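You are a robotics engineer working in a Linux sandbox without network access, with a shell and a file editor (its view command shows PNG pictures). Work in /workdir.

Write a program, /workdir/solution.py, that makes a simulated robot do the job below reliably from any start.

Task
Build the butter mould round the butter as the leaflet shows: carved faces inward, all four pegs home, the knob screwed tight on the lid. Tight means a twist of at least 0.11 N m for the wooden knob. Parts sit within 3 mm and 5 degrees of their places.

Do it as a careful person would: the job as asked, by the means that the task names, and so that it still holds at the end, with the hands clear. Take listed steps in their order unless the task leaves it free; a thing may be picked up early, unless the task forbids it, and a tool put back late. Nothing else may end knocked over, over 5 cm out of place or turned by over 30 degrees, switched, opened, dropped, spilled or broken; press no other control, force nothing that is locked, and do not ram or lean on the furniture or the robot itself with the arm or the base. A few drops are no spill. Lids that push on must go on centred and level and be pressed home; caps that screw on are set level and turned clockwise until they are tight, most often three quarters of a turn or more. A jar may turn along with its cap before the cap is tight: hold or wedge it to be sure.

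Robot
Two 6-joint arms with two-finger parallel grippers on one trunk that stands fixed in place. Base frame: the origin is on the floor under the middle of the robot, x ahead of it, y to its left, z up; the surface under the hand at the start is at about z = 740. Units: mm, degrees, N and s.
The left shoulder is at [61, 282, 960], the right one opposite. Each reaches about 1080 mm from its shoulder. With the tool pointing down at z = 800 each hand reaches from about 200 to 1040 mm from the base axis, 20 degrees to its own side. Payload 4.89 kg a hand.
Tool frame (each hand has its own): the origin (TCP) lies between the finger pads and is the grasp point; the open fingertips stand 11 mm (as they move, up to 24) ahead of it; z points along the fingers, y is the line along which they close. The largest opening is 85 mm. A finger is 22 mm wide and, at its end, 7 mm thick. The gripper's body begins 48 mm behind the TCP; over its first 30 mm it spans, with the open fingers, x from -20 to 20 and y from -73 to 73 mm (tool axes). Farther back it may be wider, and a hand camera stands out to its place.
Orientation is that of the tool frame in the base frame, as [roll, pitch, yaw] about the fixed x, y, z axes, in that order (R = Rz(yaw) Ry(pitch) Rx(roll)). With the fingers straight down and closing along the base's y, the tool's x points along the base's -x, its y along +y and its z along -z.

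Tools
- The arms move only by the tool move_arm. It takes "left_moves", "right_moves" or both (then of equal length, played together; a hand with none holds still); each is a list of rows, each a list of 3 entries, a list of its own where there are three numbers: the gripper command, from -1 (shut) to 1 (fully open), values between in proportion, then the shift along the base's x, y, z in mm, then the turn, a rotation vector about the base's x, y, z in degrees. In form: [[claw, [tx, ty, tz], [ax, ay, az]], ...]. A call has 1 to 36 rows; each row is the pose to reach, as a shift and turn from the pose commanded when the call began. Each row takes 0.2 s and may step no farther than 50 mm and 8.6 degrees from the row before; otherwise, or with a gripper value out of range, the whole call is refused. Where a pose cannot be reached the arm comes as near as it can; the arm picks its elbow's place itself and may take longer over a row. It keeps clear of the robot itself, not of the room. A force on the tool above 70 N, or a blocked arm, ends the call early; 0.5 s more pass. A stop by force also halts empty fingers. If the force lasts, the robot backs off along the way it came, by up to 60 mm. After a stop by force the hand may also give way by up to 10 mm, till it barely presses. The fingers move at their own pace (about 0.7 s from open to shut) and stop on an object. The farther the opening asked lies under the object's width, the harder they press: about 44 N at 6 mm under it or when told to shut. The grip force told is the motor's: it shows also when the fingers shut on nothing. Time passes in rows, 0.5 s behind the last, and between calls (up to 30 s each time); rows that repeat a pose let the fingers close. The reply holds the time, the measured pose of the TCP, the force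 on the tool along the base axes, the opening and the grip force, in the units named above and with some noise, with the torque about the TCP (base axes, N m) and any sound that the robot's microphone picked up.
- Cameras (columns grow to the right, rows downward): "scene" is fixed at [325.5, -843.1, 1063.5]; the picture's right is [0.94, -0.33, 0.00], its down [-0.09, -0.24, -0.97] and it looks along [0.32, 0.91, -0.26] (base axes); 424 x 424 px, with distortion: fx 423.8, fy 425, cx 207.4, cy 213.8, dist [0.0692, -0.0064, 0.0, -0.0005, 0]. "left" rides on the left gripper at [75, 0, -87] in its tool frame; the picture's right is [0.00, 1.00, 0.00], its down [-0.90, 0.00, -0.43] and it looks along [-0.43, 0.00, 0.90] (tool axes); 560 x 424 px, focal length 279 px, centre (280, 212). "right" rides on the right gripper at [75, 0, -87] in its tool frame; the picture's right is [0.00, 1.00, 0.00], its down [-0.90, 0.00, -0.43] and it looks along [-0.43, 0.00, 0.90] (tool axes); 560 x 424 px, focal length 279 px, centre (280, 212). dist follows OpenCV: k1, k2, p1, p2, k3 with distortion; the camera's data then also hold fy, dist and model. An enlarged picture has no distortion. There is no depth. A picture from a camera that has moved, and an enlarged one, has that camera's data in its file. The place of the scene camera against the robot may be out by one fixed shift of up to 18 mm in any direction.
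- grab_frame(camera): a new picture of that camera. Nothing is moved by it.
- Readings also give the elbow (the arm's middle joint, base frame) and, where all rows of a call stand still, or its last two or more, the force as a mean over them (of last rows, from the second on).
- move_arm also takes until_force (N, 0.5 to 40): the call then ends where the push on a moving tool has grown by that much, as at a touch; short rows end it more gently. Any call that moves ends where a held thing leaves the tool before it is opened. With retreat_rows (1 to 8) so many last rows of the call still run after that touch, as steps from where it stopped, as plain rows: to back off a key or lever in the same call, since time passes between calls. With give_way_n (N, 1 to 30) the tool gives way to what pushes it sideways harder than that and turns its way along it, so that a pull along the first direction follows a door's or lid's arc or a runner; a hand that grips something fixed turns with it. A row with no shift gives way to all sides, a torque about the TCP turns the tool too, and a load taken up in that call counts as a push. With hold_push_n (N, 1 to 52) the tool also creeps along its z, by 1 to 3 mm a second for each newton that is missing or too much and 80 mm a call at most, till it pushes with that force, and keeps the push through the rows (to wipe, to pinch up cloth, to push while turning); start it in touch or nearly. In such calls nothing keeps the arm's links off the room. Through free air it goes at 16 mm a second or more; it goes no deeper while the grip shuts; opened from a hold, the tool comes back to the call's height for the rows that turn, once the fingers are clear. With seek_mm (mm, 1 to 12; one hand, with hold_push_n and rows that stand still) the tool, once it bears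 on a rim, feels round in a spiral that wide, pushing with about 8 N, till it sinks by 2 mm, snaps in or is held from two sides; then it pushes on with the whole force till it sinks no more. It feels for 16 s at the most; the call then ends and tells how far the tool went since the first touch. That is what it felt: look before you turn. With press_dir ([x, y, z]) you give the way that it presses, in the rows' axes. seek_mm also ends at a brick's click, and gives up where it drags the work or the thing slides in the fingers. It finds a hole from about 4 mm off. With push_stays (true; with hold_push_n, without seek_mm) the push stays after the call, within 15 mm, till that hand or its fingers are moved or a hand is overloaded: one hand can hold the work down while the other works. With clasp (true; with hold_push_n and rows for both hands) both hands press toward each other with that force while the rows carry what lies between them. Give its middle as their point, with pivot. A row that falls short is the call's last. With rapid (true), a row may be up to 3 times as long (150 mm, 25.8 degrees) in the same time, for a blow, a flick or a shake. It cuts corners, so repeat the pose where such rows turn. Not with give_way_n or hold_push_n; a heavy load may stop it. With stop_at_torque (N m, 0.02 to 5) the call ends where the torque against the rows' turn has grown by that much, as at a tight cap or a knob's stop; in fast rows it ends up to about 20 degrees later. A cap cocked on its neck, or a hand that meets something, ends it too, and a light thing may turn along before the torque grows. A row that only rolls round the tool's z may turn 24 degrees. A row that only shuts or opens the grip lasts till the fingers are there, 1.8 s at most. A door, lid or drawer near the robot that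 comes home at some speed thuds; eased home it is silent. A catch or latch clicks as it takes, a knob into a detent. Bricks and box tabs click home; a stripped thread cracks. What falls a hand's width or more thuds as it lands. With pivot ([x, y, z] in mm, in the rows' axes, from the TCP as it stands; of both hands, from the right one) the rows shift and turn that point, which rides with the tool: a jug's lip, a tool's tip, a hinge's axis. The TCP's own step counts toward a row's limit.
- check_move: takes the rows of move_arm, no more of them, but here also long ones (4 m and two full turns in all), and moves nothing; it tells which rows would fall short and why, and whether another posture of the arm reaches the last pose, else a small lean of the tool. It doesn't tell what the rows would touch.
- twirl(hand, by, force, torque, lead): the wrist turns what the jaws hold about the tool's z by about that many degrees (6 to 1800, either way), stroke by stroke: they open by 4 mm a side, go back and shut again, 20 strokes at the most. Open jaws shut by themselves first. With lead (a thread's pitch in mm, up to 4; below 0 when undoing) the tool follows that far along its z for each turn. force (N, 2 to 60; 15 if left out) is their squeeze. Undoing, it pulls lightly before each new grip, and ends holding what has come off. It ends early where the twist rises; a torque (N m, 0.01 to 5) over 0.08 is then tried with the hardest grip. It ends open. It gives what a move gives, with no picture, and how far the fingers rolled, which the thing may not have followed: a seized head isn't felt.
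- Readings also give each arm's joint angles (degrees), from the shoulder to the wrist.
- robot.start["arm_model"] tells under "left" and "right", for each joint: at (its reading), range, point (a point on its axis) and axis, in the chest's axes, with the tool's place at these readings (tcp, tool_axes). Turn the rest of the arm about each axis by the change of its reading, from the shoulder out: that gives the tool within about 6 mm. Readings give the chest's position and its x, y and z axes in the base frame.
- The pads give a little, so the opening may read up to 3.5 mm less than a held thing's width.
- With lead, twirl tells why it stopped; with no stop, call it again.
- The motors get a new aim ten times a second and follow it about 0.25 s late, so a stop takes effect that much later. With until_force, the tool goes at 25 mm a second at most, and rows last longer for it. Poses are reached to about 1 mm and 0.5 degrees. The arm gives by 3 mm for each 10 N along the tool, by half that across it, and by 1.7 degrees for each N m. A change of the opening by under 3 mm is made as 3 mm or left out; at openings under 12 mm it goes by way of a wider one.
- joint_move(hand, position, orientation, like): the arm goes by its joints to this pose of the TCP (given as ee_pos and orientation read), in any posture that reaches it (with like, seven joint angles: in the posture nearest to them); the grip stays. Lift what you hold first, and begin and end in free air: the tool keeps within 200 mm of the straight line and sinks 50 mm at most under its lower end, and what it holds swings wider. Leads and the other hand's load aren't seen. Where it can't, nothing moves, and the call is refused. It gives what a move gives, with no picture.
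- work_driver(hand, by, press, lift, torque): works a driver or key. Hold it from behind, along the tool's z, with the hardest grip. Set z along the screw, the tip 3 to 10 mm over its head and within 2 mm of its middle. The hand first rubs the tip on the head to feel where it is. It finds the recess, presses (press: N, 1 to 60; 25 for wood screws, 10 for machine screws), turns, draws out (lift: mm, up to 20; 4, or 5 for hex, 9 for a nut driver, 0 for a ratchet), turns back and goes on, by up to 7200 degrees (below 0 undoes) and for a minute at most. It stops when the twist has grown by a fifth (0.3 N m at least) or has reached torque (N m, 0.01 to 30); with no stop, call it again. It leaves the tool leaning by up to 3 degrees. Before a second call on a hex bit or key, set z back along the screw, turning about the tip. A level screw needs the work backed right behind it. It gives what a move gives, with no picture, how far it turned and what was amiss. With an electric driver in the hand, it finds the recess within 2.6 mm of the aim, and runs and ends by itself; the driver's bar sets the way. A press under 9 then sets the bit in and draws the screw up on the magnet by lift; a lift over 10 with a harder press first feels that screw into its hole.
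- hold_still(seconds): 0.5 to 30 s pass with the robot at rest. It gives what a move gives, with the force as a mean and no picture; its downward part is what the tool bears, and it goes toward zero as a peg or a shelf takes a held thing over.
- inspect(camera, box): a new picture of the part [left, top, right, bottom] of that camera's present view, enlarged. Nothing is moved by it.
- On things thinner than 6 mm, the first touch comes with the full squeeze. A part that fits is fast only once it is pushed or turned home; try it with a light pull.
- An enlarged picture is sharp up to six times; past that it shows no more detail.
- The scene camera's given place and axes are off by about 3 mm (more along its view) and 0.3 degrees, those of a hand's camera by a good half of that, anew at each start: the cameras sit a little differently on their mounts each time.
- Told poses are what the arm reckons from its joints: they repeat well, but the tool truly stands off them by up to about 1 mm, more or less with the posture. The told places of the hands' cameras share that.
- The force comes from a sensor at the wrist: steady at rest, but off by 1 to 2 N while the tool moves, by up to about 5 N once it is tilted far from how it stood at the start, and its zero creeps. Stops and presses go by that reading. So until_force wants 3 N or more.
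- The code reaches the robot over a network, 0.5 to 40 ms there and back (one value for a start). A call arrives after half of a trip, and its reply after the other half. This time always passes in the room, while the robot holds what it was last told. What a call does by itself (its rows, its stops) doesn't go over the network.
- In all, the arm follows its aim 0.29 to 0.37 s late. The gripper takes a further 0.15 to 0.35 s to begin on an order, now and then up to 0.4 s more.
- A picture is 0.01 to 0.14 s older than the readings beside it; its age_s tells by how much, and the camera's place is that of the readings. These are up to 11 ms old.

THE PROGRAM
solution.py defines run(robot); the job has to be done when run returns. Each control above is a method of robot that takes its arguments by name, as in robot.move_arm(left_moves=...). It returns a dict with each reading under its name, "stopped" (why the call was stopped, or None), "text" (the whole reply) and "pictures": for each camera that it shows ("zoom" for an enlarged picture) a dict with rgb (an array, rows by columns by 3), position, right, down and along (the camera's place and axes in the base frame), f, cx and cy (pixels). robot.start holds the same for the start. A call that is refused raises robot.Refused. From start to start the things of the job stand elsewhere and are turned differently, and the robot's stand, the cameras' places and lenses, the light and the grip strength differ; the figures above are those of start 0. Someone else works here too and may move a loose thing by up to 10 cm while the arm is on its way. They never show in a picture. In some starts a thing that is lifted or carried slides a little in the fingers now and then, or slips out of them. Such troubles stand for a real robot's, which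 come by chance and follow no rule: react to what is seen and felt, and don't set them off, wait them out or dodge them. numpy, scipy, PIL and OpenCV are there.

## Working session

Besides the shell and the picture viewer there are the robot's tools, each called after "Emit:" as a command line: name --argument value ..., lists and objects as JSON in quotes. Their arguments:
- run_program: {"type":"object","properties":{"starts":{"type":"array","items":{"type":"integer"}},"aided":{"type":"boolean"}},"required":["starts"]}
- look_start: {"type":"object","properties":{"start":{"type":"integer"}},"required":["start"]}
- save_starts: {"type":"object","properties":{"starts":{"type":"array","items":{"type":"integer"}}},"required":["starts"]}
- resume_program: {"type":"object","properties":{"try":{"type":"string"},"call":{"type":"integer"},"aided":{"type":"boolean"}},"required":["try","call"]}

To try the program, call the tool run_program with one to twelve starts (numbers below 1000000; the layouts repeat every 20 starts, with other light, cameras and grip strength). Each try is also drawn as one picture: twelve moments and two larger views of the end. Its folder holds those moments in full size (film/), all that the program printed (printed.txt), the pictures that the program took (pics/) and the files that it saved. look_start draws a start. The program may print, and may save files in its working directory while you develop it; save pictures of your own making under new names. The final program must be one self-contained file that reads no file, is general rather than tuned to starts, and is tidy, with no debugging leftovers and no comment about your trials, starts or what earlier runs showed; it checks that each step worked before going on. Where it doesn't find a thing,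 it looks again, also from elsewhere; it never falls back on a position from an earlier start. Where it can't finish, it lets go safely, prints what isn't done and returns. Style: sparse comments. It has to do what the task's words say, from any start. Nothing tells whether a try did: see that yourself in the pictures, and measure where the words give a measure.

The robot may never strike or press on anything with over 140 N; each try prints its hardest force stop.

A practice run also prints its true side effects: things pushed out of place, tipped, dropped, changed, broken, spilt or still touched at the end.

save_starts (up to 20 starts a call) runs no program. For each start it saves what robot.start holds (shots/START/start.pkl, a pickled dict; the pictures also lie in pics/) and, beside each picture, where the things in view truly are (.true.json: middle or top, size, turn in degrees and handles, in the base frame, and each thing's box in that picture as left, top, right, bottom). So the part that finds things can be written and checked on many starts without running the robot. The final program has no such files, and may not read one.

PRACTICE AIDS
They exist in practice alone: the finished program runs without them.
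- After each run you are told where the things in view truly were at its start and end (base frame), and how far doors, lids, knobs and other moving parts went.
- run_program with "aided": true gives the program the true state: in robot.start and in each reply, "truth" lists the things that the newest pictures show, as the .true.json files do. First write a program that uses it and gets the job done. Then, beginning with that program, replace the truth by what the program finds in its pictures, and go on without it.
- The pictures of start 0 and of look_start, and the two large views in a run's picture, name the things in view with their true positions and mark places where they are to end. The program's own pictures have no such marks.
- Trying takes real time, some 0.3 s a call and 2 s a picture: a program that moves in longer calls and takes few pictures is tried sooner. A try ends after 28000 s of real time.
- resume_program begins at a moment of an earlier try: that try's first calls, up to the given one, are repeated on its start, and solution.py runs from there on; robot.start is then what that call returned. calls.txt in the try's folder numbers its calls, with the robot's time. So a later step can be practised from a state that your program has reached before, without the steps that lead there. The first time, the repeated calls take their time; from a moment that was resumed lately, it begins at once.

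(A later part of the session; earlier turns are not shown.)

```bash
cd /workdir; ls; wc src/*; cat build.sh; cat src/a_geometry.py src/b_vision.py
```

```text
build.sh
pics
runs
shots
solution.py
src
src_030
src_035
start0
tmp
  285  1414 11091 src/a_geometry.py
  454  2711 23155 src/b_vision.py
  254  1330 11449 src/c_hand.py
  142   936  7032 src/c_parts.py
  599  3214 28178 src/d_job.py
   95   695  5458 src/z_debug.py
 1829 10300 86363 total
#!/bin/bash
cd /workdir
cat src/a_geometry.py src/b_vision.py src/c_parts.py src/c_hand.py src/d_job.py > solution.py
[ "$1" = final ] || cat src/z_debug.py >> solution.py
[ -n "$2" ] && cat $2 >> solution.py
python3 -c "import solution" && wc -l solution.py
"""Builds the butter mould: end boards, butter, carved sides, pegs, lid, knob.

Parts are found and measured by fitting the edges of their models to hand-camera pictures.
Poses are 4 x 4 matrices in mm, angles are in degrees. A part's origin is the middle of its
foot. A hand's frame is its tool frame turned so that z is up when the fingers point down.
"""
import collections
import contextlib
import functools
import itertools

import cv2
import numpy as np
from scipy.optimize import least_squares
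from scipy.spatial import ConvexHull
from scipy.spatial.transform import Rotation

TABLE = 740.0
FLIP = np.diag([-1.0, 1.0, -1.0, 1.0])
inv = np.linalg.inv
norm = np.linalg.norm


class Trouble(Exception):
    """A step did not work."""


class GiveUp(Exception):
    """A step did not work, and trying it again would not help."""


class Dropped(Trouble):
    """A part has left the fingers."""

    def __init__(self, kind, at):
        super().__init__("the %s slipped out of the fingers" % kind.name)
        self.kind, self.at = kind, at


# ---------------------------------------------------------------- geometry

def pose(x=0.0, y=0.0, z=0.0, yaw=0.0, pitch=0.0, roll=0.0):
    result = np.eye(4)
    result[:3, :3] = Rotation.from_euler("xyz", [roll, pitch, yaw], degrees=True).as_matrix()
    result[:3, 3] = x, y, z
    return result


def nudge(step):
    """Poses from rows of a shift and a rotation vector."""
    step = np.asarray(step, float)
    result = np.zeros(step.shape[:-1] + (4, 4))
    result[..., :3, :3] = Rotation.from_rotvec(step[..., 3:], degrees=True).as_matrix()
    result[..., :3, 3] = step[..., :3]
    result[..., 3, 3] = 1
    return result


def carry(frame, points):
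    return np.asarray(points, float) @ frame[:3, :3].T + frame[:3, 3]


def carry_all(frames, points):
    return points @ frames[:, :3, :3].transpose(0, 2, 1) + frames[:, None, :3, 3]


def raised(frame, height):
    return pose(z=height) @ frame


def yaw_of(frame):
    return np.degrees(np.arctan2(-frame[0, 1], frame[1, 1]))


def tilt_of(frame):
    return np.degrees(np.arccos(np.clip(frame[2, 2], -1, 1)))


def turn_of(frame):
    return Rotation.from_matrix(frame[:3, :3]).as_rotvec(degrees=True)


def wrap(angle, period=360.0):
    return (angle + period / 2) % period - period / 2


def apart(a, b):
    return norm(a[:2, 3] - b[:2, 3])


def alike(a, b):
    return norm((a - b)[:3, 3]) < 12 and norm(turn_of(a @ inv(b))) < 20


def box(xs, ys, zs):
    return np.array(list(itertools.product(xs, ys, zs)), float)


def both(half):
    return -half, half


def rounded_box(xs, ys, zs, radius):
    directions = turned([(np.cos(angle), np.sin(angle)) for angle in np.radians(np.arange(-90, 91, 30))], 12)
    core = box(*[(low + radius, high - radius) for low, high in (xs, ys, zs)])
    return (core[:, None] + radius * directions).reshape(-1, 3)


def ring(rx, ry, count):
    angles = np.linspace(0, 2 * np.pi, count, endpoint=False)
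    return np.column_stack([rx * np.cos(angles), ry * np.sin(angles)])


def turned(profile, count):
    return np.array([(x, y, z) for radius, z in profile for x, y in ring(radius, radius, count)])


def rectangle(xs, ys):
    return np.array([(xs[0], ys[0]), (xs[1], ys[0]), (xs[1], ys[1]), (xs[0], ys[1])], float)


def planes_of(points):
    return np.unique(ConvexHull(points).equations.round(5), axis=0)


def hidden_by(planes, eye, points):
    """Which of the lines from the eye to the points pass through a convex solid."""
    start = planes[:, :3] @ eye + planes[:, 3]
    rate = (points - eye) @ planes[:, :3].T
    crossing = -start / np.where(np.abs(rate) < 1e-9, 1e-9, rate)
    enter = np.where(rate < 0, crossing, 0).max(1)
    leave = np.where(rate >= 0, crossing, 1).min(1)
    return (np.minimum(leave, 1) - np.maximum(enter, 0)) * norm(points - eye, axis=1) > 0.6


class Shape:
    """Convex solids, outlines drawn on their faces, and sample points along all their edges.

    A mark is (frame, outline): the outline lies in the frame's xy plane and faces along its z.
    The core is a cloud of inner points, at which the colour is checked.
    """

    def __init__(self, stuff, solids, marks=()):
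        self.stuff = stuff
        self.corners = np.vstack(solids)
        low, high = self.corners.min(0), self.corners.max(0)
        self.middle = (low + high) / 2
        self.bounds = box(*zip(low, high))
        self.solids = [planes_of(points) for points in solids]
        cloud = np.random.default_rng(0).uniform(low, high, (200, 3))
        self.core = np.array([point for point in cloud if self._within(self.solids, point)])
        rows = []
        for index, points in enumerate(solids):
            others = self.solids[:index] + self.solids[index + 1:]
            for edge in self._hull_edges(points):
                rows += [row for row in self._samples(*edge) if not self._within(others, row[0])]
        for frame, outline in marks:
            points = carry(frame, np.column_stack([outline, np.zeros(len(outline))]))
            for start, end in zip(points, np.roll(points, 1, axis=0)):
                rows += self._samples(start, end, frame[:3, 2], frame[:3, 2], True)
        self.points, self.along, self.left, self.right, self.sharp = map(np.array, zip(*rows))

    @staticmethod
    def _hull_edges(points):
        hull = ConvexHull(points)
        for face, neighbours in enumerate(hull.neighbors):
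            for other in neighbours[neighbours > face]:
                left, right = hull.equations[face, :3], hull.equations[other, :3]
                if left @ right < 0.9999:
                    start, end = points[np.intersect1d(hull.simplices[face], hull.simplices[other])]
                    yield start, end, left, right, left @ right < 0.5

    @staticmethod
    def _samples(start, end, left, right, sharp):
        length = norm(end - start)
        count = int(2.2 * np.sqrt(length)) if length > 5 else 1
        return [(start + (end - start) * (k + 1) / (count + 1), (end - start) / length, left, right, sharp)
                for k in range(count)]

    @staticmethod
    def _within(solids, point):
        return any((planes[:, :3] @ point + planes[:, 3]).max() < 0.05 for planes in solids)

    def holds(self, at, points):
        """Which of the points lie inside the shape when it is at that pose."""
        local = carry(inv(at), points)
        near = np.flatnonzero(((local > self.bounds[0]) & (local < self.bounds[-1])).all(1))
        inside = np.zeros(len(points), bool)
        for planes in self.solids if len(near) else ():
            inside[near] |= (local[near] @ planes[:, :3].T + planes[:, 3]).max(1) < 0
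        return inside

    def seen_from(self, eye):
        """Indices of the samples on outlines and creases that an eye in the shape's frame sees."""
        ray = eye - self.points
        ray /= norm(ray, axis=1, keepdims=True)
        left, right = (ray * self.left).sum(1), (ray * self.right).sum(1)
        creases = self.sharp & (left > 0.06) & (right > 0.06)
        index = np.flatnonzero(((left > 0) != (right > 0)) | creases)
        for planes in self.solids:
            index = index[~hidden_by(planes, eye, self.points[index] + 0.1 * ray[index])]
        return index


def share_inside(points, things):
    """The share of the points that lie inside any of the things, which are shapes with their poses."""
    return np.mean(sum((shape.holds(at, points) for shape, at in things), np.zeros(len(points))) > 0)


def carving(frame):
    spots = [((0, 0), 4.0, 4.0)] + [(centre, 3.75, 3.75) for centre in ring(11.6, 11.6, 8)]
    spots += [((sx * x, y), 3.5, 2.25) for sx in (-1, 1) for x in (25.1, 33.1, 41.1) for y in both(4.2)]
    return [(frame, ring(rx * 1.05, ry * 1.05, 8) + centre) for centre, rx, ry in spots]


def mirrored(points, axis):
    flipped = points.copy()
    flipped[:, axis] *= -1
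    return [points, flipped]


MARBLE_TOP, BASE_TOP, LID_TOP = 22.0, 32.5, 22.3
SLOT_X, SIDE_Y, HOLE_Y = 68.0, 36.0, 50.5
BOARD_HEIGHT, TENON_TOP, TENON_TIP, SHANK = 75.0, 51.8, 71.0, 33.0

SLAB = Shape("stone", [box(both(115), both(92), (0, MARBLE_TOP))])
BED = Shape(
    "stone",
    [np.vstack([box(both(115), both(92), (0, 21.5)), box(both(114.5), both(91.5), [MARBLE_TOP])]),
     np.vstack([box(both(59.5), both(27.7), (22, 31)), box(both(58), both(27.7), [BASE_TOP])]),
     *mirrored(np.vstack([box((76, 90), both(27.7), (22, 31)), box((77.5, 90), both(27.7), [BASE_TOP])]), 0)],
    carving(pose(z=BASE_TOP)))
END = Shape(
    "wood",
    [box(both(8), both(28), (0, BOARD_HEIGHT)),
     *mirrored(np.vstack([box(both(8), (28, 67.5), (24, TENON_TOP)), box(both(5.6), [TENON_TIP], (26.4, 49.4))]), 1)],
    [(pose(y=y, z=TENON_TOP), rectangle(both(4), both(6))) for y in both(HOLE_Y)])
SIDE = Shape(
    "wood",
    [box(both(98), both(8), (0, BOARD_HEIGHT))],
    [(pose(x, y, 37.5, roll=-90 * np.sign(y)), rectangle(both(8.5), both(14.5)))
     for x in both(SLOT_X) for y in both(8)])
CARVED_FACE = Shape("carving", [box(both(50), (-8, -7.99), (20, 55))], carving(pose(y=-8, z=37.5, roll=90)))
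BUTTER = Shape("butter", [rounded_box(both(56.7), both(25.6), (0, 55), 6)])
PEG = Shape(
    "walnut",
    [rounded_box(both(11), both(5.5), (SHANK, 77), 1.5),
     np.vstack([box(both(3.7), both(5.5), (9.5, SHANK)), box(both(2.4), both(3), [0])])])
LID = Shape(
    "wood",
    [np.vstack([box(both(59), both(27), (3, LID_TOP)), box(both(56), both(24), [0])]),
     turned([(4, LID_TOP), (4, 32.8), (2.8, 34)], 12)])
KNOB = Shape(
    "walnut",
    [turned([(11.2, 14), (17.2, 20), (17.9, 22), (17.9, 33), (16.6, 36.3), (13, 38)], 32),
     turned([(12, 0), (11.2, 14)], 24)])


def finger_reach(width):
    """How far the fingertips stand ahead of the grasp point."""
    return np.sqrt(57.0 ** 2 - (width / 2 - 6) ** 2) - 32.8


def gripper_solids(width):
    half, tip = width / 2, -finger_reach(width)
    finger = [
        box(both(11.5), (half + 0.3, half + 14), (tip - 0.5, tip + 40)),
        box(both(14.5), (half - 1, half + 33), (tip + 38, tip + 60)),
        np.vstack([box(both(20), (half - 1, half + 14), [tip + 52]), box(both(20), (4, 22), [90])]),
        np.vstack([box(both(18), (half + 16, half + 33), [tip + 48]), box(both(18), (50, 78), (65, 95))])]
    body = np.vstack([box(both(14), both(25), [49]), box(both(22), both(42), (70, 100))])
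    return [body] + [solid for points in finger for solid in mirrored(points, 1)]


@functools.lru_cache(None)
def hand_points(width):
    """Points on the outside of the fingers, the gripper and the camera."""
    half, tip = width / 2, -finger_reach(width)
    finger = [box((-11, -4, 4, 11), (half, half + min(7 + rise / 3, 14)), [tip + rise]) for rise in range(0, 40, 6)]
    finger += [box((-16, 0, 16), (half + 14, min(half + 33, 76)), [tip + rise]) for rise in (45, 60, 75)]
    return np.vstack(mirrored(np.vstack(finger), 1) + [
        box((-14, 0, 14), (-24, -8, 8, 24), [48]), box(both(21), range(-60, 61, 20), [78]),
        turned([(45, z) for z in (100, 130, 160, 190)], 10), box((-100, -78, -56), (-25, 0, 25), (80, 100, 125))])


# ---------------------------------------------------------------- vision

SEEN, SURE = 0.5, 0.62


def lookup(image, pixels):
    flat = (pixels.reshape(1, -1, 2) - 0.5).astype(np.float32)
    chunks = [cv2.remap(image, flat[:, k:k + 30000], None, cv2.INTER_LINEAR)
              for k in range(0, flat.shape[1], 30000)]
    return np.concatenate(chunks, axis=1).reshape(pixels.shape[:-1] + image.shape[2:])


def edge_field(image, blur, spread):
    """Edge directions as doubled angles, with a length near 1 at any clear edge."""
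    smooth = cv2.GaussianBlur(image, (0, 0), blur)
    gy, gx = np.gradient(smooth, axis=(0, 1))
    xx, yy, xy = (gx * gx).sum(2), (gy * gy).sum(2), (gx * gy).sum(2)
    floor = (1.2 + 0.016 * smooth.mean(2)) ** 2
    field = np.dstack([xx - yy, 2 * xy]) / (xx + yy + floor)[..., None]
    return cv2.GaussianBlur(field, (0, 0), spread)


def hue_of(image):
    """Redness and yellowness of each pixel, taking the greyest things in view as neutral."""
    logs = np.log(image + 4)
    hue = logs[..., :2] - logs[..., 1:]
    lit = hue[image[..., 1] >= min(50, np.median(image[..., 1]))]
    warmth = lit.sum(1)
    return np.moveaxis(hue - np.median(lit[warmth <= np.percentile(warmth, 40)], axis=0), 2, 0)


def doubled(normals):
    return np.stack([normals[..., 0] ** 2 - normals[..., 1] ** 2, 2 * normals[..., 0] * normals[..., 1]], -1)


class View:
    """A picture, the camera's pose, and the gripper that hides a part of it."""

    def __init__(self, picture, mount, hand, width):
        self.rgb = picture["rgb"].astype(np.float32)
        self.size = np.array(self.rgb.shape[1::-1])
        self.focal = picture["f"]
        self.centre = np.array([picture["cx"], picture["cy"]])
        self.told = np.eye(4)
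        self.told[:3, :3] = Rotation.from_matrix(
            np.column_stack([picture[axis] for axis in ("right", "down", "along")])).as_matrix()
        self.told[:3, 3] = picture["position"]
        self.camera = self.told @ mount
        self.hand, self.width = hand, width
        self.gripper = [planes_of(points) for points in gripper_solids(width)]
        self.smooth = cv2.GaussianBlur(self.rgb, (0, 0), 0.9)
        self.field = edge_field(self.rgb, 1.1, 2.5)
        self.hue = hue_of(self.smooth)

    def project(self, points, camera=None):
        camera = self.camera if camera is None else camera
        local = (points - camera[:3, 3]) @ camera[:3, :3]
        return self.centre + self.focal * local[..., :2] / np.maximum(local[..., 2:], 1)

    def cells(self, pixels):
        return tuple(np.clip(pixels[..., axis], 0, self.size[axis] - 1).astype(int) for axis in (1, 0))

    def clear(self, points, others=()):
        """Which points are in the picture with nothing in front of them."""
        pixels = self.project(points)
        keep = ((pixels > 4) & (pixels < self.size - 4)).all(1)
        for solids, frame in [(self.gripper, self.hand)] + [(shape.solids, at) for shape, at in others]:
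            back = inv(frame)
            eye, local = carry(back, self.camera[:3, 3]), carry(back, points)
            for planes in solids:
                keep &= ~hidden_by(planes, eye, local)
        return keep

    def samples(self, shape, at, others=()):
        """The shape's visible edge points, in its own frame, and the edges' normals in the picture."""
< truncated lines 385-473 >
... / (0.3 * reach)) ** 2) ** 2
            change = np.linalg.solve(slopes.T @ (weight[:, None] * slopes) + np.diag(prior),
                                     slopes.T @ (weight * offset) - prior * step[free])
        step[free] += change
    _, points, normals = zip(*samples)
    cuts = np.cumsum([len(part) for part in points])[:-1]
    return Fit(frame @ nudge(step) @ rest, np.mean(clarity * np.exp(-(miss / tolerance) ** 2)),
               list(zip(points, normals, np.split(edges, cuts), np.split(weight, cuts))))


def colour_match(views, shape, at, others):
    """How well the inside of the shape's outline has its material's colour (0 to 1)."""
    core = carry(at, shape.core)
    values = np.concatenate([lookup(view.likeness(shape.stuff), view.project(core))[view.clear(core, others)]
                             for view in views])
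    return min(1, values.mean() / 0.7) if len(values) else 1


def fit(view, shape, guess, span, others=(), frame=None, slack=0.0):
    """Searches round the guess, span being the range of each shift and turn in the given frame.

    Those with no span may still give by slack.
    """
    frame = guess if frame is None else frame
    rest = inv(frame) @ guess
    span = np.array(span, float)
    points, normals = view.samples(shape, guess, others)
    if len(points) < 12:
        return Fit(guess)
    points, normals = points[::len(points) // 150 + 1], normals[::len(points) // 150 + 1]
    trials = np.random.default_rng(0).triangular(-1, 0, 1, (min(4000, 25 ** np.count_nonzero(span)), 6)) * span
    poses = frame @ nudge(trials) @ rest
    pixels = view.project(carry_all(poses, points))
    support = (lookup(view.field, pixels) * doubled(normals)).sum(2).mean(1)
    starts = [np.zeros(6)]
    for _ in range(5):
        best = support.argmax()
        starts.append(trials[best])
        support[norm(pixels - pixels[best], axis=2).max(1) < 5] = -1
        if support.max() < 0:
            break
    sigma = np.where(span > 0, span, slack)
    fits = [refine([view], shape, frame, rest, start, sigma, others) for start in starts]

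    def merit(found):
        strayed = norm(view.project(carry(found.at, points)) - view.project(carry(guess, points)), axis=1).mean()
        return found.score * min(1, found.count / len(points)) - min(0.08, 0.02 * strayed)

    best = max(fits, key=merit)
    best.score *= colour_match([view], shape, best.at, others)
    return best


def detect(view, shape, rest, centre, radius, others=(), turns=180, limit=6):
    """Fits of a shape that stands as in rest, shifted and turned to anywhere near the centre."""
    reach = norm(carry(rest, shape.corners)[:, :2], axis=1).max()
    scale = 1.0 if reach < 45 else 2.0
    margin = int(reach / scale) + 4
    ticks = np.arange(-int(radius / scale) - margin, int(radius / scale) + margin + 1) * scale
    grid = np.dstack(np.meshgrid(centre[0] + ticks, centre[1] + ticks))
    index = shape.seen_from(carry(inv(rest), (0, 0, 1e5)))
    points, along = carry(rest, shape.points[index]), shape.along[index] @ rest[:3, :3].T
    level = np.abs(along[:, 2]) < 0.3
    points, along = points[level], along[level, :2] / norm(along[level, :2], axis=1, keepdims=True)

    def flattened(image, height):
        return lookup(image, view.project(np.dstack([grid, np.full(grid.shape[:2], height)])))

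    top = points[:, 2].max()
    tiers = np.round((top - points[:, 2]) / 7)
    size = [cv2.getOptimalDFTSize(len(ticks))] * 2
    layers = []
    for tier in np.unique(tiers):
        if np.mean(tiers == tier) > 0.12:
            field = edge_field(flattened(view.smooth, points[tiers == tier, 2].mean()), 0.8, 0.9)
            layers.append((tiers == tier, np.fft.fft2((field @ (1, 1j)).astype(np.complex64), size)))
    best, best_yaw = np.zeros((len(ticks),) * 2), np.zeros((len(ticks),) * 2)
    for yaw in np.arange(0, turns, np.degrees(2.4 * scale / reach)):
        turn = pose(yaw=yaw)[:2, :2]
        spectrum = 0
        for chosen, layer in layers:
            stamp = np.zeros(size, np.complex64)
            column, row = np.round(points[chosen, :2] @ turn.T / scale).astype(int).T
            np.add.at(stamp, (row, column), -doubled(along[chosen] @ turn.T) @ (1, 1j))
            spectrum = spectrum + layer * np.conj(np.fft.fft2(stamp))
        support = np.fft.ifft2(spectrum).real[:len(ticks), :len(ticks)] / len(points)
        best_yaw[support > best] = yaw
        best = np.maximum(best, support)
    best *= cv2.blur(flattened(view.likeness(shape.stuff), carry(rest, shape.corners)[:, 2].max()), (5, 5))
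    best[norm(grid - centre[:2], axis=2) > radius] = 0
    fits = []
    for _ in range(limit):
        peak = np.unravel_index(best.argmax(), best.shape)
        if best[peak] < 0.12:
            break
        frame = pose(*grid[peak], TABLE, best_yaw[peak])
        best[norm(grid - grid[peak], axis=2) < 9] = 0
        guess = frame @ pose(z=-TABLE) @ rest
        found = fit(view, shape, guess, (5, 5, 0, 0, 0, 5 if turns > 1 else 0), others, frame)
        if found.count:
            fits.append(found)
    fits.sort(key=lambda found: -found.score)
    return [found for k, found in enumerate(fits) if all(apart(found.at, other.at) > 35 for other in fits[:k])]


@functools.lru_cache(None)
def sketches_of(shape):
    """Directions to look from, and for each some edge points, their neighbours along the edge and inner points."""
    rng = np.random.default_rng(0)
    directions = Rotation.random(400, rng).apply((0, 0, 1))
    sketches = []
    for direction in directions:
        index = shape.seen_from(shape.middle + 350 * direction)
        length = np.cumsum(norm(np.cross(shape.along[index], direction), axis=1))
        index = index[np.searchsorted(length, (np.arange(40) + 0.5) * length[-1] / 40)]
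        sketches.append(np.vstack([shape.points[index], shape.points[index] + shape.along[index],
                                   rng.choice(shape.core, 40)]))
    return directions, np.array(sketches) - shape.middle


class Tracer:
    """Rough, quick scores for many poses of a shape's middle in one view."""

    BINS = 12

    def __init__(self, view, shape):
        self.view, self.shape = view, shape
        colour = view.likeness(shape.stuff) * ~view.bare
        field = edge_field(view.rgb, 0.9, 0.6)
        angle = np.arctan2(field[..., 1], field[..., 0]) / (2 * np.pi) * self.BINS
        edges = cv2.Canny(view.smooth.astype(np.uint8), 14, 28, L2gradient=True) > 0
        edges &= (norm(field, axis=2) > 0.35) & (cv2.dilate(colour, np.ones((5, 5))) > 0.6)
        gaps = [~edges | (np.abs(wrap(angle - k, self.BINS)) > 1.1) for k in range(self.BINS)]
        self.distance = np.array([cv2.distanceTransform(gap.astype(np.uint8), cv2.DIST_L2, 5) for gap in gaps])
        self.colour = np.where(view.blind, 0.8, cv2.blur(colour, (3, 3)))

    def score(self, poses, blur):
        view = self.view
        directions, sketches = sketches_of(self.shape)
        eye = np.einsum("nij,ni->nj", poses[:, :3, :3], view.camera[:3, 3] - poses[:, :3, 3])
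        pixels = view.project(carry_all(poses, sketches[(eye @ directions.T).argmax(1)]))
        starts, ends, inner = np.split(pixels, 3, axis=1)
        run, cells = ends - starts, view.cells(starts)
        bins = np.round(np.arctan2(run[..., 0], -run[..., 1]) / np.pi * self.BINS).astype(int) % self.BINS
        edge = np.where(view.blind[cells], 0.4, 1 / (1 + (self.distance[(bins, *cells)] / blur) ** 2))
        return edge.mean(1) * self.colour[view.cells(inner)].mean(1)


def evolve(tracers, spots, others, rng):
    """Poses of the shape's middle, bred from random ones at the spots; the best come first."""
    shape = tracers[0].shape
    corners = shape.corners[::len(shape.corners) // 40 + 1] - shape.middle
    half = shape.bounds[-1] - shape.middle
    stride = np.r_[1, 1, 1, np.minimum(57 / np.sqrt(half ** 2 @ (1 - np.eye(3))), 3)]

    def sunk(poses):
        return np.maximum(TABLE - 2 - (poses[:, 2, :3] @ corners.T).min(1) - poses[:, 2, 3], 0)

    turns = Rotation.random(100000, rng).as_rotvec(degrees=True)
    poses = nudge(np.hstack([rng.choice(spots, len(turns)), turns]))
    poses = poses[sunk(poses) < 6][:30000]
    if not len(poses):
        return []
    for keep, step in zip((1200, 800, 600, 400, 300, 250, 200, 150, 100, 100), (10, 8, 6, 5, 4, 3, 2.5, 2, 1.5, 1)):
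        scores = np.concatenate([np.mean([tracer.score(batch, 1 + step / 2) for tracer in tracers], axis=0)
                                 for batch in np.array_split(poses, len(poses) // 2000 + 1)]) - 0.02 * sunk(poses)
        inner = carry_all(poses, shape.core[:10] - shape.middle).reshape(-1, 3)
        for thing, at in others:
            scores -= thing.holds(at, inner).reshape(len(poses), -1).mean(1)
        poses = poses[np.argsort(-scores)]
        niches = np.round(np.hstack([poses[:, :3, 3] / (norm(half) / 5 + 4), 2.5 * poses[:, 2, :3]]))
        best = poses[np.sort(np.unique(niches, axis=0, return_index=True)[1])[:keep]]
        changes = rng.normal(size=(10 * keep, 6)) * (rng.random((10 * keep, 6)) < 0.5) * step * stride
        poses = np.concatenate([best, np.resize(best, (10 * keep, 4, 4)) @ nudge(changes)])
    return best


def settle(views, shape, middle, others):
    """Fits a shape from a rough pose of its middle: levelled where that fits as well, else free."""
    rest = pose(*-shape.middle)
    fits = [refine(views, shape, middle, rest, np.zeros(6), np.full(6, 6.0), others)]
    axis = middle[:3, np.abs(middle[2, :3]).argmax()]
    if abs(axis[2]) > 0.97:
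        frame = pose(*middle[:3, 3])
        level = nudge(np.r_[0, 0, 0, np.degrees(np.cross(axis, (0, 0, np.sign(axis[2]))))]) @ inv(frame) @ middle
        fits.append(refine(views, shape, frame, level @ rest, np.zeros(6), np.array([6.0, 6, 6, 0, 0, 6]), others))
        fits[-1].score += 0.015
    for found in fits:
        found.score *= colour_match(views, shape, found.at, others)
        found.score *= share_inside(carry(found.at, shape.core), others) < 0.1
    return max(fits, key=lambda found: found.score)


def likely_spots(tracers, centre, spread, rng):
    """Random points round the centre that have the shape's colour in the views."""
    spots = np.column_stack([rng.normal(centre, spread, (600000, 2)), TABLE + 4 + np.abs(rng.normal(0, 55, 600000))])
    cells = [tracer.view.cells(tracer.view.project(spots)) for tracer in tracers]
    seen = np.array([~tracer.view.blind[cell] for tracer, cell in zip(tracers, cells)])
    coloured = np.array([tracer.colour[cell] for tracer, cell in zip(tracers, cells)])
    return spots[(seen.sum(0) >= 2) & ((seen * coloured).sum(0) > 0.7 * seen.sum(0))]


def search(views, shape, centre, others, limit):
    """Fits of up to limit such shapes that lie in any way near the centre, or else farther off."""
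    rng = np.random.default_rng(0)
    tracers = [Tracer(view, shape) for view in views]
    fits = []

    def known(but=None):
        return list(others) + [(shape, found.at) for found in fits if found is not but]

    for spread in (65, 130, 220):
        spots = likely_spots(tracers, centre, spread, rng) if len(fits) < limit else ()
        while len(fits) < limit and len(spots):
            starts = []
            for at in evolve(tracers, spots, known(), rng):
                if len(starts) < 12 and sum(norm((at - other)[:3, 3]) < 15 for other in starts) < 4:
                    starts.append(at)
            best = max([settle(views, shape, at, known()) for at in starts], key=lambda f: f.score, default=None)
            if best is None or best.score < SEEN + 0.06:
                break
            fits.append(best)
    return [settle(views, shape, found.at @ pose(*shape.middle), known(found)) for found in fits]


class Surroundings:
    """What several views tell of the free room round a place."""

    CELL, SPAN = 5, 420

    def __init__(self, views, centre, bed):
        self.views = views
        self.corner = np.array(centre[:2]) - self.SPAN
        ticks = np.arange(0, 2 * self.SPAN + 1, self.CELL)
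        self.grid = np.dstack(np.meshgrid(*(self.corner[:, None] + ticks), [TABLE]))
        bare, seen, paper = (self._in_any(self.grid, mask) for mask in (
            lambda view: view.bare, lambda view: ~view.blind, lambda view: view.paper))
        marble = SLAB.holds(raised(bed, -1), self.grid.reshape(-1, 3)).reshape(bare.shape)
        self.room = self._depth(bare & (self.grid[..., 0] > 230))
        self.cluttered = ~bare & ~marble
        white, known = (cv2.blur(mask.astype(np.float32), (28, 28)) for mask in (paper & self.cluttered, seen))
        leaflet = self.cluttered & (self._depth(white <= 0.62 * known + 0.05) < 80)
        self.leaflet = np.where(leaflet, np.minimum(50 + 2.5 * self._depth(leaflet), 275), 0)

    def _in_any(self, points, mask):
        return np.any([mask(view)[view.cells(view.project(points))] for view in self.views], axis=0)

    def _depth(self, mask):
        return cv2.distanceTransform(np.pad(mask, 1).astype(np.uint8), cv2.DIST_L2, 5)[1:-1, 1:-1] * self.CELL

    def _cells(self, points):
        return tuple(np.clip(np.round((points[:, :2] - self.corner) / self.CELL), 0, len(self.grid) - 1).astype(int).T[::-1])

    def risk(self, points):
        """A rough count of the points that lie inside something."""
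        cells, height = self._cells(points), points[:, 2] - TABLE
        chance = np.interp(height, (20, 24, 40, 46, 85, 95), (1, 0.4, 0.4, 0.1, 0.1, 0)) * self.cluttered[cells]
        chance[height < self.leaflet[cells]] = 1
        return chance[~self._in_any(points, lambda view: view.bare)].sum()

    def clearance(self, points):
        """How far the table is free all round under the points."""
        return self.room[self._cells(points)].min()

    def open_spots(self):
        """The roomiest places on the table."""
        room, spots = self.room.copy(), []
        while len(spots) < 10 and room.max() > 45:
            spots.append(self.grid[np.unravel_index(room.argmax(), room.shape)])
            room[norm(self.grid - spots[-1], axis=2) < 80] = 0
        return spots


def calibrate(views, fits):
    """The camera's offset on its mount and the bed's pose that best explain several views of the bed."""
    start = pose(*fits[0].at[:2, 3], TABLE, yaw_of(fits[0].at))
    sigma = np.array([2, 2, 2, 0.25, 0.25, 0.25, 20, 20, 0.3, 0.08, 0.08, 5])

    def misses(values):
        mount, bed = nudge(values[:6]), start @ nudge(values[6:])
        rows = []
        for view, found in zip(views, fits):
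            points, normals, pixels, weight = found.matches[0]
            miss = ((view.project(carry(bed, points), view.told @ mount) - pixels) * normals).sum(1)
            rows.append(miss * np.sqrt(weight))
        return np.concatenate(rows)

    values = least_squares(lambda v: np.concatenate([misses(v), 3 * v / sigma]), np.zeros(12)).x
    return nudge(values[:6]), start @ nudge(values[6:]), np.sqrt(np.mean(misses(values) ** 2))
```

```bash
cd /workdir; cat src/c_parts.py src/c_hand.py
```

```text
# ---------------------------------------------------------------- parts

UPRIGHT, HALF_TURN = np.eye(4), pose(yaw=180)
TWO_WAYS, ALL_ROUND = (0, 180), range(0, 360, 30)
SLANTING, STEEPEST = 26.0, 63.0


class Grip:
    """The hand's pose on a part, the part's width there and how much wider the fingers open.

    A final grip may bring the part into the mould; any other only moves it to a better place.
    detours is how often the part has to be set down on the way from this grip to a new, final one.
    """

    def __init__(self, shape, frame, width, margin=16, cost=0, final=False):
        self.frame, self.width, self.margin, self.cost, self.final = frame, width, margin, cost, final
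        self.standoff = carry(inv(frame), shape.corners)[:, 2].max() + 30
        wide = hand_points(width + margin)
        self.sweep = np.vstack([hand_points(width)] + [wide + (0, 0, back) for back in (0, 25, 50)])
        self.slanting = tilt_of(frame) > SLANTING
        self.detours = 4

    def suits(self, rest):
        """Whether the hand stays above the table with the part resting so."""
        return tilt_of(rest @ self.frame) < STEEPEST and carry(rest @ self.frame, self.sweep)[:, 2].min() > 0.2


def pinches(shape, spot, width, leans=(0,), depth=0.0, past=np.inf, **traits):
    """Grips that close along the spot's y and lean about it to either side.

    The fingertips go depth beyond the spot, but their corners at most past beyond its yz plane.
    """
    grips = []
    for lean, spin in itertools.product(sorted({*leans, *np.negative(leans)}), TWO_WAYS):
        sine, cosine = np.abs(pose(pitch=lean)[[0, 2], 2])
        back = finger_reach(width) - min(depth, (past - 11 * cosine) / (sine + 1e-6))
        grips.append(Grip(shape, pose(yaw=spin) @ spot @ pose(pitch=lean) @ pose(z=back), width, **traits))
    return grips


class Kind:
    """A sort of part.

    At first it stands on one side of the robot, with its foot so high over the table. play is how far
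    it may stray on the bed, lies are the ways it can rest on the table and turns those it fits in.
    Its twins are the further changes of pose after which it looks the same.
    """

    def __init__(self, name, shape, count, side, foot, play, grips, lies=(UPRIGHT,), turns=TWO_WAYS,
                 reversible=False, shut=0.0):
        self.name, self.shape, self.count, self.side = name, shape, count, side
        self.grips, self.turns, self.shut = grips, turns, shut
        self.stored = pose(z=TABLE + foot)
        self.play = np.array([play[0], play[1], 0, 0, 0, play[2]])
        self.round = turns is ALL_ROUND
        self.twins = [pose(yaw=yaw) for yaw in range(0, 180, 30 if self.round else 180)]
        self.twins += reversible * [pose(z=2 * shape.middle[2], pitch=180)]
        centred = [lie @ pose(*-shape.middle, spin) for lie in lies for spin in TWO_WAYS]
        self.rests = [raised(at, -carry(at, shape.corners)[:, 2].min()) for at in centred]
        for rest in 3 * self.rests:
            usable = [grip for grip in grips if grip.suits(rest)]
            fewest = min((0 if grip.final else grip.detours for grip in usable), default=4)
            for grip in usable:
                grip.detours = min(grip.detours, fewest + 1)


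END_BOARD = Kind(
    "end board", END, 2, "right", 8, (1.5, 8, 2),
    pinches(END, pose(z=45, yaw=90), 16, (0, 12, 24), final=True)
    + pinches(END, pose(z=61, yaw=90), 16, (0, 20, 40), margin=12, cost=8, final=True)
    + pinches(END, pose(z=62), 56, (0, 30, 45, 60), depth=5, past=6.5, margin=14, cost=5)
    + pinches(END, pose(z=64), 56, (90,), depth=8, past=6.5, margin=14, cost=60)
    + pinches(END, pose(-6, 50, 37.9, 90, 0, 90), 27.8, margin=14, cost=60)
    + pinches(END, pose(-6, -50, 37.9, 90, 0, 90), 27.8, margin=14, cost=60),
    lies=(UPRIGHT, pose(pitch=90)), reversible=True)
COLD_BUTTER = Kind(
    "butter", BUTTER, 1, "left", 4, (4, 4, 3),
    pinches(BUTTER, pose(z=22), 48, (0, 12, 24), final=True),
    reversible=True, shut=45.2)
CARVED_SIDE = Kind(
    "carved side", SIDE, 2, "left", 8, (6, 8, 3),
    pinches(SIDE, pose(-15, 0, 47), 16, (0, 12, 24), final=True)
    + pinches(SIDE, pose(-15, 0, 61), 16, (0, 20, 40), margin=12, cost=8, final=True)
    + pinches(SIDE, pose(87.25, 0, 32, 90), 21.5, (60,), past=2, margin=8, cost=40)
    + pinches(SIDE, pose(-87.25, 0, 32, 90), 21.5, (60,), past=2, margin=8, cost=40)
    + pinches(SIDE, pose(0, 5, 37.5, roll=90), 75, margin=10, cost=90)
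    + pinches(SIDE, pose(0, -5, 37.5, roll=-90), 75, margin=10, cost=90),
    lies=(UPRIGHT, pose(roll=90)), turns=(0,), reversible=True)
LOCKING_PEG = Kind(
    "peg", PEG, 4, "right", 7, (3, 3, 4),
    pinches(PEG, pose(z=60.5), 11, final=True)
    + pinches(PEG, pose(z=63), 11, (12, 24), cost=1, final=True)
    + pinches(PEG, pose(z=63, yaw=90), 22, (0, 12, 24), margin=10, cost=4, final=True)
    + pinches(PEG, pose(z=67), 11, (35, 45, 55), past=9, margin=14, cost=8, final=True)
    + pinches(PEG, pose(z=48, yaw=90), 22, (35, 45, 55), past=4, margin=12, cost=8, final=True)
    + pinches(PEG, pose(z=62, yaw=90), 22, (45, 55), past=4, margin=12, cost=14, final=True)
    + pinches(PEG, pose(z=52), 11, (90, 125), depth=8, past=8, margin=12, cost=10)
    + pinches(PEG, pose(z=52, yaw=90), 22, (90, 125), depth=4, past=4, margin=12, cost=10)
    + pinches(PEG, pose(z=19, yaw=90), 7.4, (90, 125), depth=4, past=4, margin=14, cost=20)
    + pinches(PEG, pose(0, 4, 38.5, roll=90), 77, margin=8, cost=30)
    + pinches(PEG, pose(0, -4, 38.5, roll=-90), 77, margin=8, cost=30),
    lies=(pose(roll=90), pose(pitch=90)))
MOULD_LID = Kind(
    "lid", LID, 1, "right", 0, (3, 3, 3),
    pinches(LID, pose(z=12.8), 54, final=True) + pinches(LID, pose(z=14), 54, (12,), cost=5, final=True))
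WOODEN_KNOB = Kind(
    "knob", KNOB, 1, "right", 0, (3, 3, 0),
    pinches(KNOB, pose(z=21), 35.5, final=True)
    + pinches(KNOB, pose(z=27.5), 35.5, (20, 35, 50), depth=6, margin=14)
    + pinches(KNOB, pose(z=27.5), 35.5, (75, 100), depth=6, margin=14, cost=60)
    + pinches(KNOB, pose(z=23), 35.5, (122, 135), depth=6, margin=14, cost=60),
    lies=(UPRIGHT, pose(pitch=75)), turns=ALL_ROUND)
MIDDLE_GRIPS = pinches(SIDE, pose(z=47), 16, (0, 12, 24))


class Load:
    """A held part: its grip, its pose in the hand and where it was picked up."""

    def __init__(self, kind, grip, seat, source):
        self.kind, self.grip, self.seat, self.source = kind, grip, seat, source
        self.for_mould = False


class Piece:
    """A part that is on the bed, and its pose in the bed's frame."""

    def __init__(self, kind, at):
        self.kind, self.at = kind, at
        self.seen = False


class Trail:
    """What is known of the loose parts of one kind.

    leads are the poses they were seen in, room is the free room round them if it was surveyed,
    haunts are places where one was lost and misses the poses of the hand that failed to get one.
    """

    def __init__(self):
        self.leads, self.room, self.haunts, self.misses = [], None, [], []


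# ---------------------------------------------------------------- hands

CRUISE = 965.0
FOLDED, STRETCHED = 230.0, 800.0
BLOCKED = 1000.0

Posture = collections.namedtuple("Posture", "heading wrist inward stretch joints")


def slant_cost(frame):
    tilt = min(tilt_of(frame), STEEPEST)
    return tilt / 6 + (tilt / 20) ** 2


class Hand:
    """One arm: straight moves, the fingers and the camera."""

    def __init__(self, robot, side):
        self.robot, self.side = robot, side
        self.sign = 1 if side == "left" else -1
        self.shoulder = np.array([60.0, 420.0 * self.sign, 960.0])
        self.mount = np.eye(4)
        self.read(robot.start)
        self.aim, self.opening = self.at, 85.0
        self.wide = self.view_of(robot.start["pictures"][side])
        self.lens = inv(self.at) @ self.wide.told
        self.load = None

    def read(self, reply):
        side = self.side
        self.at = pose(*reply[side + "_ee_pos"], *reply[side + "_orientation"][::-1]) @ FLIP
        self.width = reply[side + "_grip_width"]
        self.squeeze = reply[side + "_finger_force"]
        self.stopped = reply["stopped"]

    def posture(self, target):
        """How the arm stands with the hand at the target."""
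        centre = carry(target, (0, 0, 242))
        x, y, _ = centre - self.shoulder
        heading = np.arctan2(y, x) + self.sign * np.arcsin(127 / max(np.hypot(x, y), 150))
        across = np.array([-np.sin(heading), np.cos(heading), 0])
        link = np.cross(across, target[:3, 2])
        link /= norm(link)
        forearm_end = centre - 100 * link + 127 * self.sign * across
        return Posture(np.degrees(heading), np.degrees(np.arctan2(-link @ target[:3, 1], link @ target[:3, 0])),
                       -self.sign * across @ target[:3, 2], norm(forearm_end - self.shoulder),
                       np.array([centre, centre - 100 * link, forearm_end]))

    def wrist(self, target):
        return self.posture(target).wrist

    def stretch_above(self, target):
        return self.posture(raised(target, max(CRUISE - target[2, 3], 0))).stretch

    def reaches(self, target):
        """Whether the hand can come down to the target, upright or along its fingers, clear of the robot itself."""
        there = self.posture(target)
        return (there.stretch > FOLDED and abs(there.wrist) < 165 and there.inward < 0.72
                and self.sign * there.heading > -56 and there.joints[0, 0] > 190
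                and max(self.stretch_above(target), self.stretch_above(target @ pose(z=70))) < STRETCHED)

    def leaned(self, target):
        """The target, leaning toward the shoulder as far as is needed to reach it."""
        heading = pose(yaw=self.posture(target).heading)
        for lean in range(0, 40, 4):
            at = heading @ pose(pitch=-lean) @ inv(heading) @ target
            at[:3, 3] = target[:3, 3]
            if self.stretch_above(at) < STRETCHED:
                break
        return at

    def strain(self, target):
        """How awkward the target is for the arm; BLOCKED or more if it is out of reach."""
        there = self.posture(target)
        blocked = tilt_of(target) > STEEPEST or not self.reaches(target)
        return slant_cost(target) + (there.wrist / 60) ** 2 + blocked * (BLOCKED + there.stretch)

    def lookouts(self):
        spots = [(x, y * self.sign, 1080, 0) for x, y in ((500, 280), (700, 280), (820, 400), (560, 20), (560, 500))]
        spots += [(x, y * self.sign, 1040, 70 * self.sign) for y in (420, 160) for x in (450, 620, 780)]
        return [pose(*spot) for spot in spots]

    def easiest(self, targets):
        return min(targets, key=lambda target: abs(self.wrist(target)))

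    def send(self, poses, **stops):
        claw = float(np.clip(self.opening / 42.5 - 1, -1, 1))
        rows = [[claw, (at[:3, 3] - self.aim[:3, 3]).tolist(), turn_of(at @ inv(self.aim)).tolist()] for at in poses]
        self.read(self.robot.move_arm(**{self.side + "_moves": rows}, **stops))

    def path(self, target, step):
        """The next rows toward the target, turning the way the wrist can go, and whether they reach it."""
        start = self.aim
        before, after = self.posture(start), self.posture(target)
        turn = after.heading + after.wrist - before.heading - before.wrist
        lean = turn_of(pose(yaw=-turn) @ target @ inv(start))
        shift = target[:3, 3] - start[:3, 3]
        count = int(max(norm(shift) / step, (abs(turn) + norm(lean)) / 8)) + 1
        poses = []
        for share in np.arange(1, count + 1) / count:
            at = pose(yaw=turn * share) @ nudge(np.r_[0, 0, 0, lean * share]) @ start
            at[:3, 3] = start[:3, 3] + shift * share
            poses.append(at)
        limit = 20 if abs(turn) > 150 else 34
        return poses[:limit], count <= limit

    def check_grip(self):
        if abs(self.width - self.load.grip.width) > 3 or self.squeeze < 2.5:
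            load, self.load = self.load, None
            raise Dropped(load.kind, self.at @ load.seat)

    def handle_stop(self):
        """Goes on after a stop only if the load merely slid in the fingers."""
        self.aim = self.at
        if not (self.load and "left the tool" in self.stopped):
            raise Trouble("the %s arm was stopped: %s" % (self.side, self.stopped))
        self.send([self.aim])
        self.check_grip()

    def go(self, target, step=45.0, settle=0):
        """Moves through free air."""
        for _ in range(10):
            poses, last = self.path(target, step)
            self.send(poses + poses[-1:] * settle)
            self.aim = poses[-1]
            error = self.at[:3, 3] - self.aim[:3, 3]
            if self.stopped:
                self.handle_stop()
            elif norm(error) > 2 or norm(turn_of(self.at @ inv(self.aim))) > 1.2:
                self.aim = self.at
            else:
                self.aim = pose(*error / 3) @ self.aim
                if last:
                    return
        raise Trouble("the %s arm cannot reach its place" % self.side)

    def feel(self, target, force, step=4.0):
        """Moves until it touches something; returns how far short of the target it ended."""
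        way = (target - self.aim)[:3, 3]
        way /= norm(way) + 1e-9
        last = False
        while not last:
            poses, last = self.path(target, step)
            self.send(poses, until_force=force)
            if not self.stopped:
                self.aim = poses[-1]
            elif "as was asked" in self.stopped:
                self.aim = pose(*way * (way @ (self.at - self.aim)[:3, 3])) @ self.aim
                break
            else:
                self.handle_stop()
                last = False
        return way @ (target - self.at)[:3, 3]

    def grip(self, opening):
        self.opening = opening
        self.send([self.aim])

    def rise(self, height=CRUISE, step=45.0):
        if self.aim[2, 3] < height - 3:
            self.go(raised(self.aim, height - self.aim[2, 3]), step)

    def travel(self, target, opening=None):
        """Goes up, across and down to the target, and comes to rest there; a slanting hand feels its way down."""
        far = apart(self.aim, target) > 12 or norm(turn_of(target @ inv(self.aim))) > 12
        if far:
            self.rise()
        if opening is not None and not self.load:
            self.opening = opening
        if far and target[2, 3] < CRUISE - 3:
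            self.go(raised(target, CRUISE - target[2, 3]))
            if tilt_of(target) > SLANTING and self.feel(target, 6, 5) > 3:
                raise Trouble("the %s hand met something on its way down" % self.side)
        self.go(target, settle=2)

    def park(self):
        spot = pose(400, 480 * self.sign, 1080)
        if apart(self.aim, spot) > 10:
            self.travel(spot, 85)

    def view_of(self, picture):
        return View(picture, self.mount, self.at, self.width)

    def look(self, points=None):
        """A picture, enlarged round the points if any are given."""
        if points is not None:
            pixels = self.wide.project(points, self.at @ self.lens)
            low, high = np.maximum(pixels.min(0) - 25, 0), np.minimum(pixels.max(0) + 25, self.wide.size)
            if (high - low).min() > 40 and ((high - low) / self.wide.size).max() < 0.8:
                reply = self.robot.inspect(camera=self.side, box=[int(edge) for edge in (*low, *high)])
                return self.view_of(reply["pictures"]["zoom"])
        return self.view_of(self.robot.grab_frame(camera=self.side)["pictures"][self.side])

    def take(self, kind, at, grip):
        """Brings the open fingers round the part from close by and shuts them."""
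        target = at @ grip.frame
        start = target @ pose(z=grip.standoff)
        self.go(start, settle=1)
        if self.feel(target, 6, 5) < 2.5:
            self.grip(kind.shut)
            if self.squeeze > 2.5 and abs(self.width - grip.width) < 3:
                x, _, z = (inv(self.at) @ target)[:3, 3]
                self.load = Load(kind, grip, pose(x, 0, z) @ inv(grip.frame), at)
                return
            self.grip(grip.width + grip.margin)
        self.go(start, 15)
        raise Trouble("the fingers did not get round the %s" % kind.name)

    def check_load(self, view):
        """Sees whether the part has slid along the fingers; in a slanting grip the camera cannot tell."""
        self.check_grip()
        load = self.load
        if not load.grip.slanting:
            found = fit(view, load.kind.shape, self.at @ load.seat, (0, 0, 12, 0, 0, 0), frame=self.at, slack=0.15)
            drop = (inv(self.at) @ found.at - load.seat)[2, 3]
            if found.score > SEEN and abs(drop) > 1.5:
                load.seat = raised(load.seat, drop)

    def lower(self, target, force):
        """Goes down until the load bears with that force, slowly from a little above the target on."""
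        if self.feel(raised(target, 8), force, 3) < 1.5:
            self.feel(raised(target, -12 - force / 2), force, 1.2 if force > 4 else 0.8)

    def wiggle(self, force):
        """Feels round for the hole under a load that bears on its rim, and pushes it in."""
        self.send([self.aim] * 3, hold_push_n=force, seek_mm=3, press_dir=[0, 0, -1])
        self.aim = self.at

    def release(self):
        grip, self.load = self.load.grip, None
        self.grip(grip.width + min(grip.margin, 11))
        self.go(self.aim @ pose(z=grip.standoff + 5), 15)

    def put_down(self, at):
        """Sets the load down in that pose, turning it only when it is well on its way."""
        self.rise()
        self.go(pose(*0.4 * (at @ inv(self.load.seat) - self.aim)[:2, 3]) @ self.aim)
        self.travel(raised(at @ inv(self.load.seat), 45))
        self.check_load(self.look())
        target = at @ inv(self.load.seat)
        self.go(raised(target, 30), 20, settle=1)
        self.lower(target, 4)
        self.release()

    def twirl(self, angle, pitch, **how):
        """Turns the thing between the fingers along its thread, and returns what the robot tells."""
        start = self.aim
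        reply = self.robot.twirl(hand=self.side, by=angle, lead=pitch * np.sign(angle), **how)
        self.read(reply)
        self.aim, self.opening = self.at, 0 if self.squeeze > 2.5 else self.width
        self.go(raised(start, min((self.at - start)[2, 3], pitch * abs(angle) / 360)), settle=1)
        return reply["text"]
```

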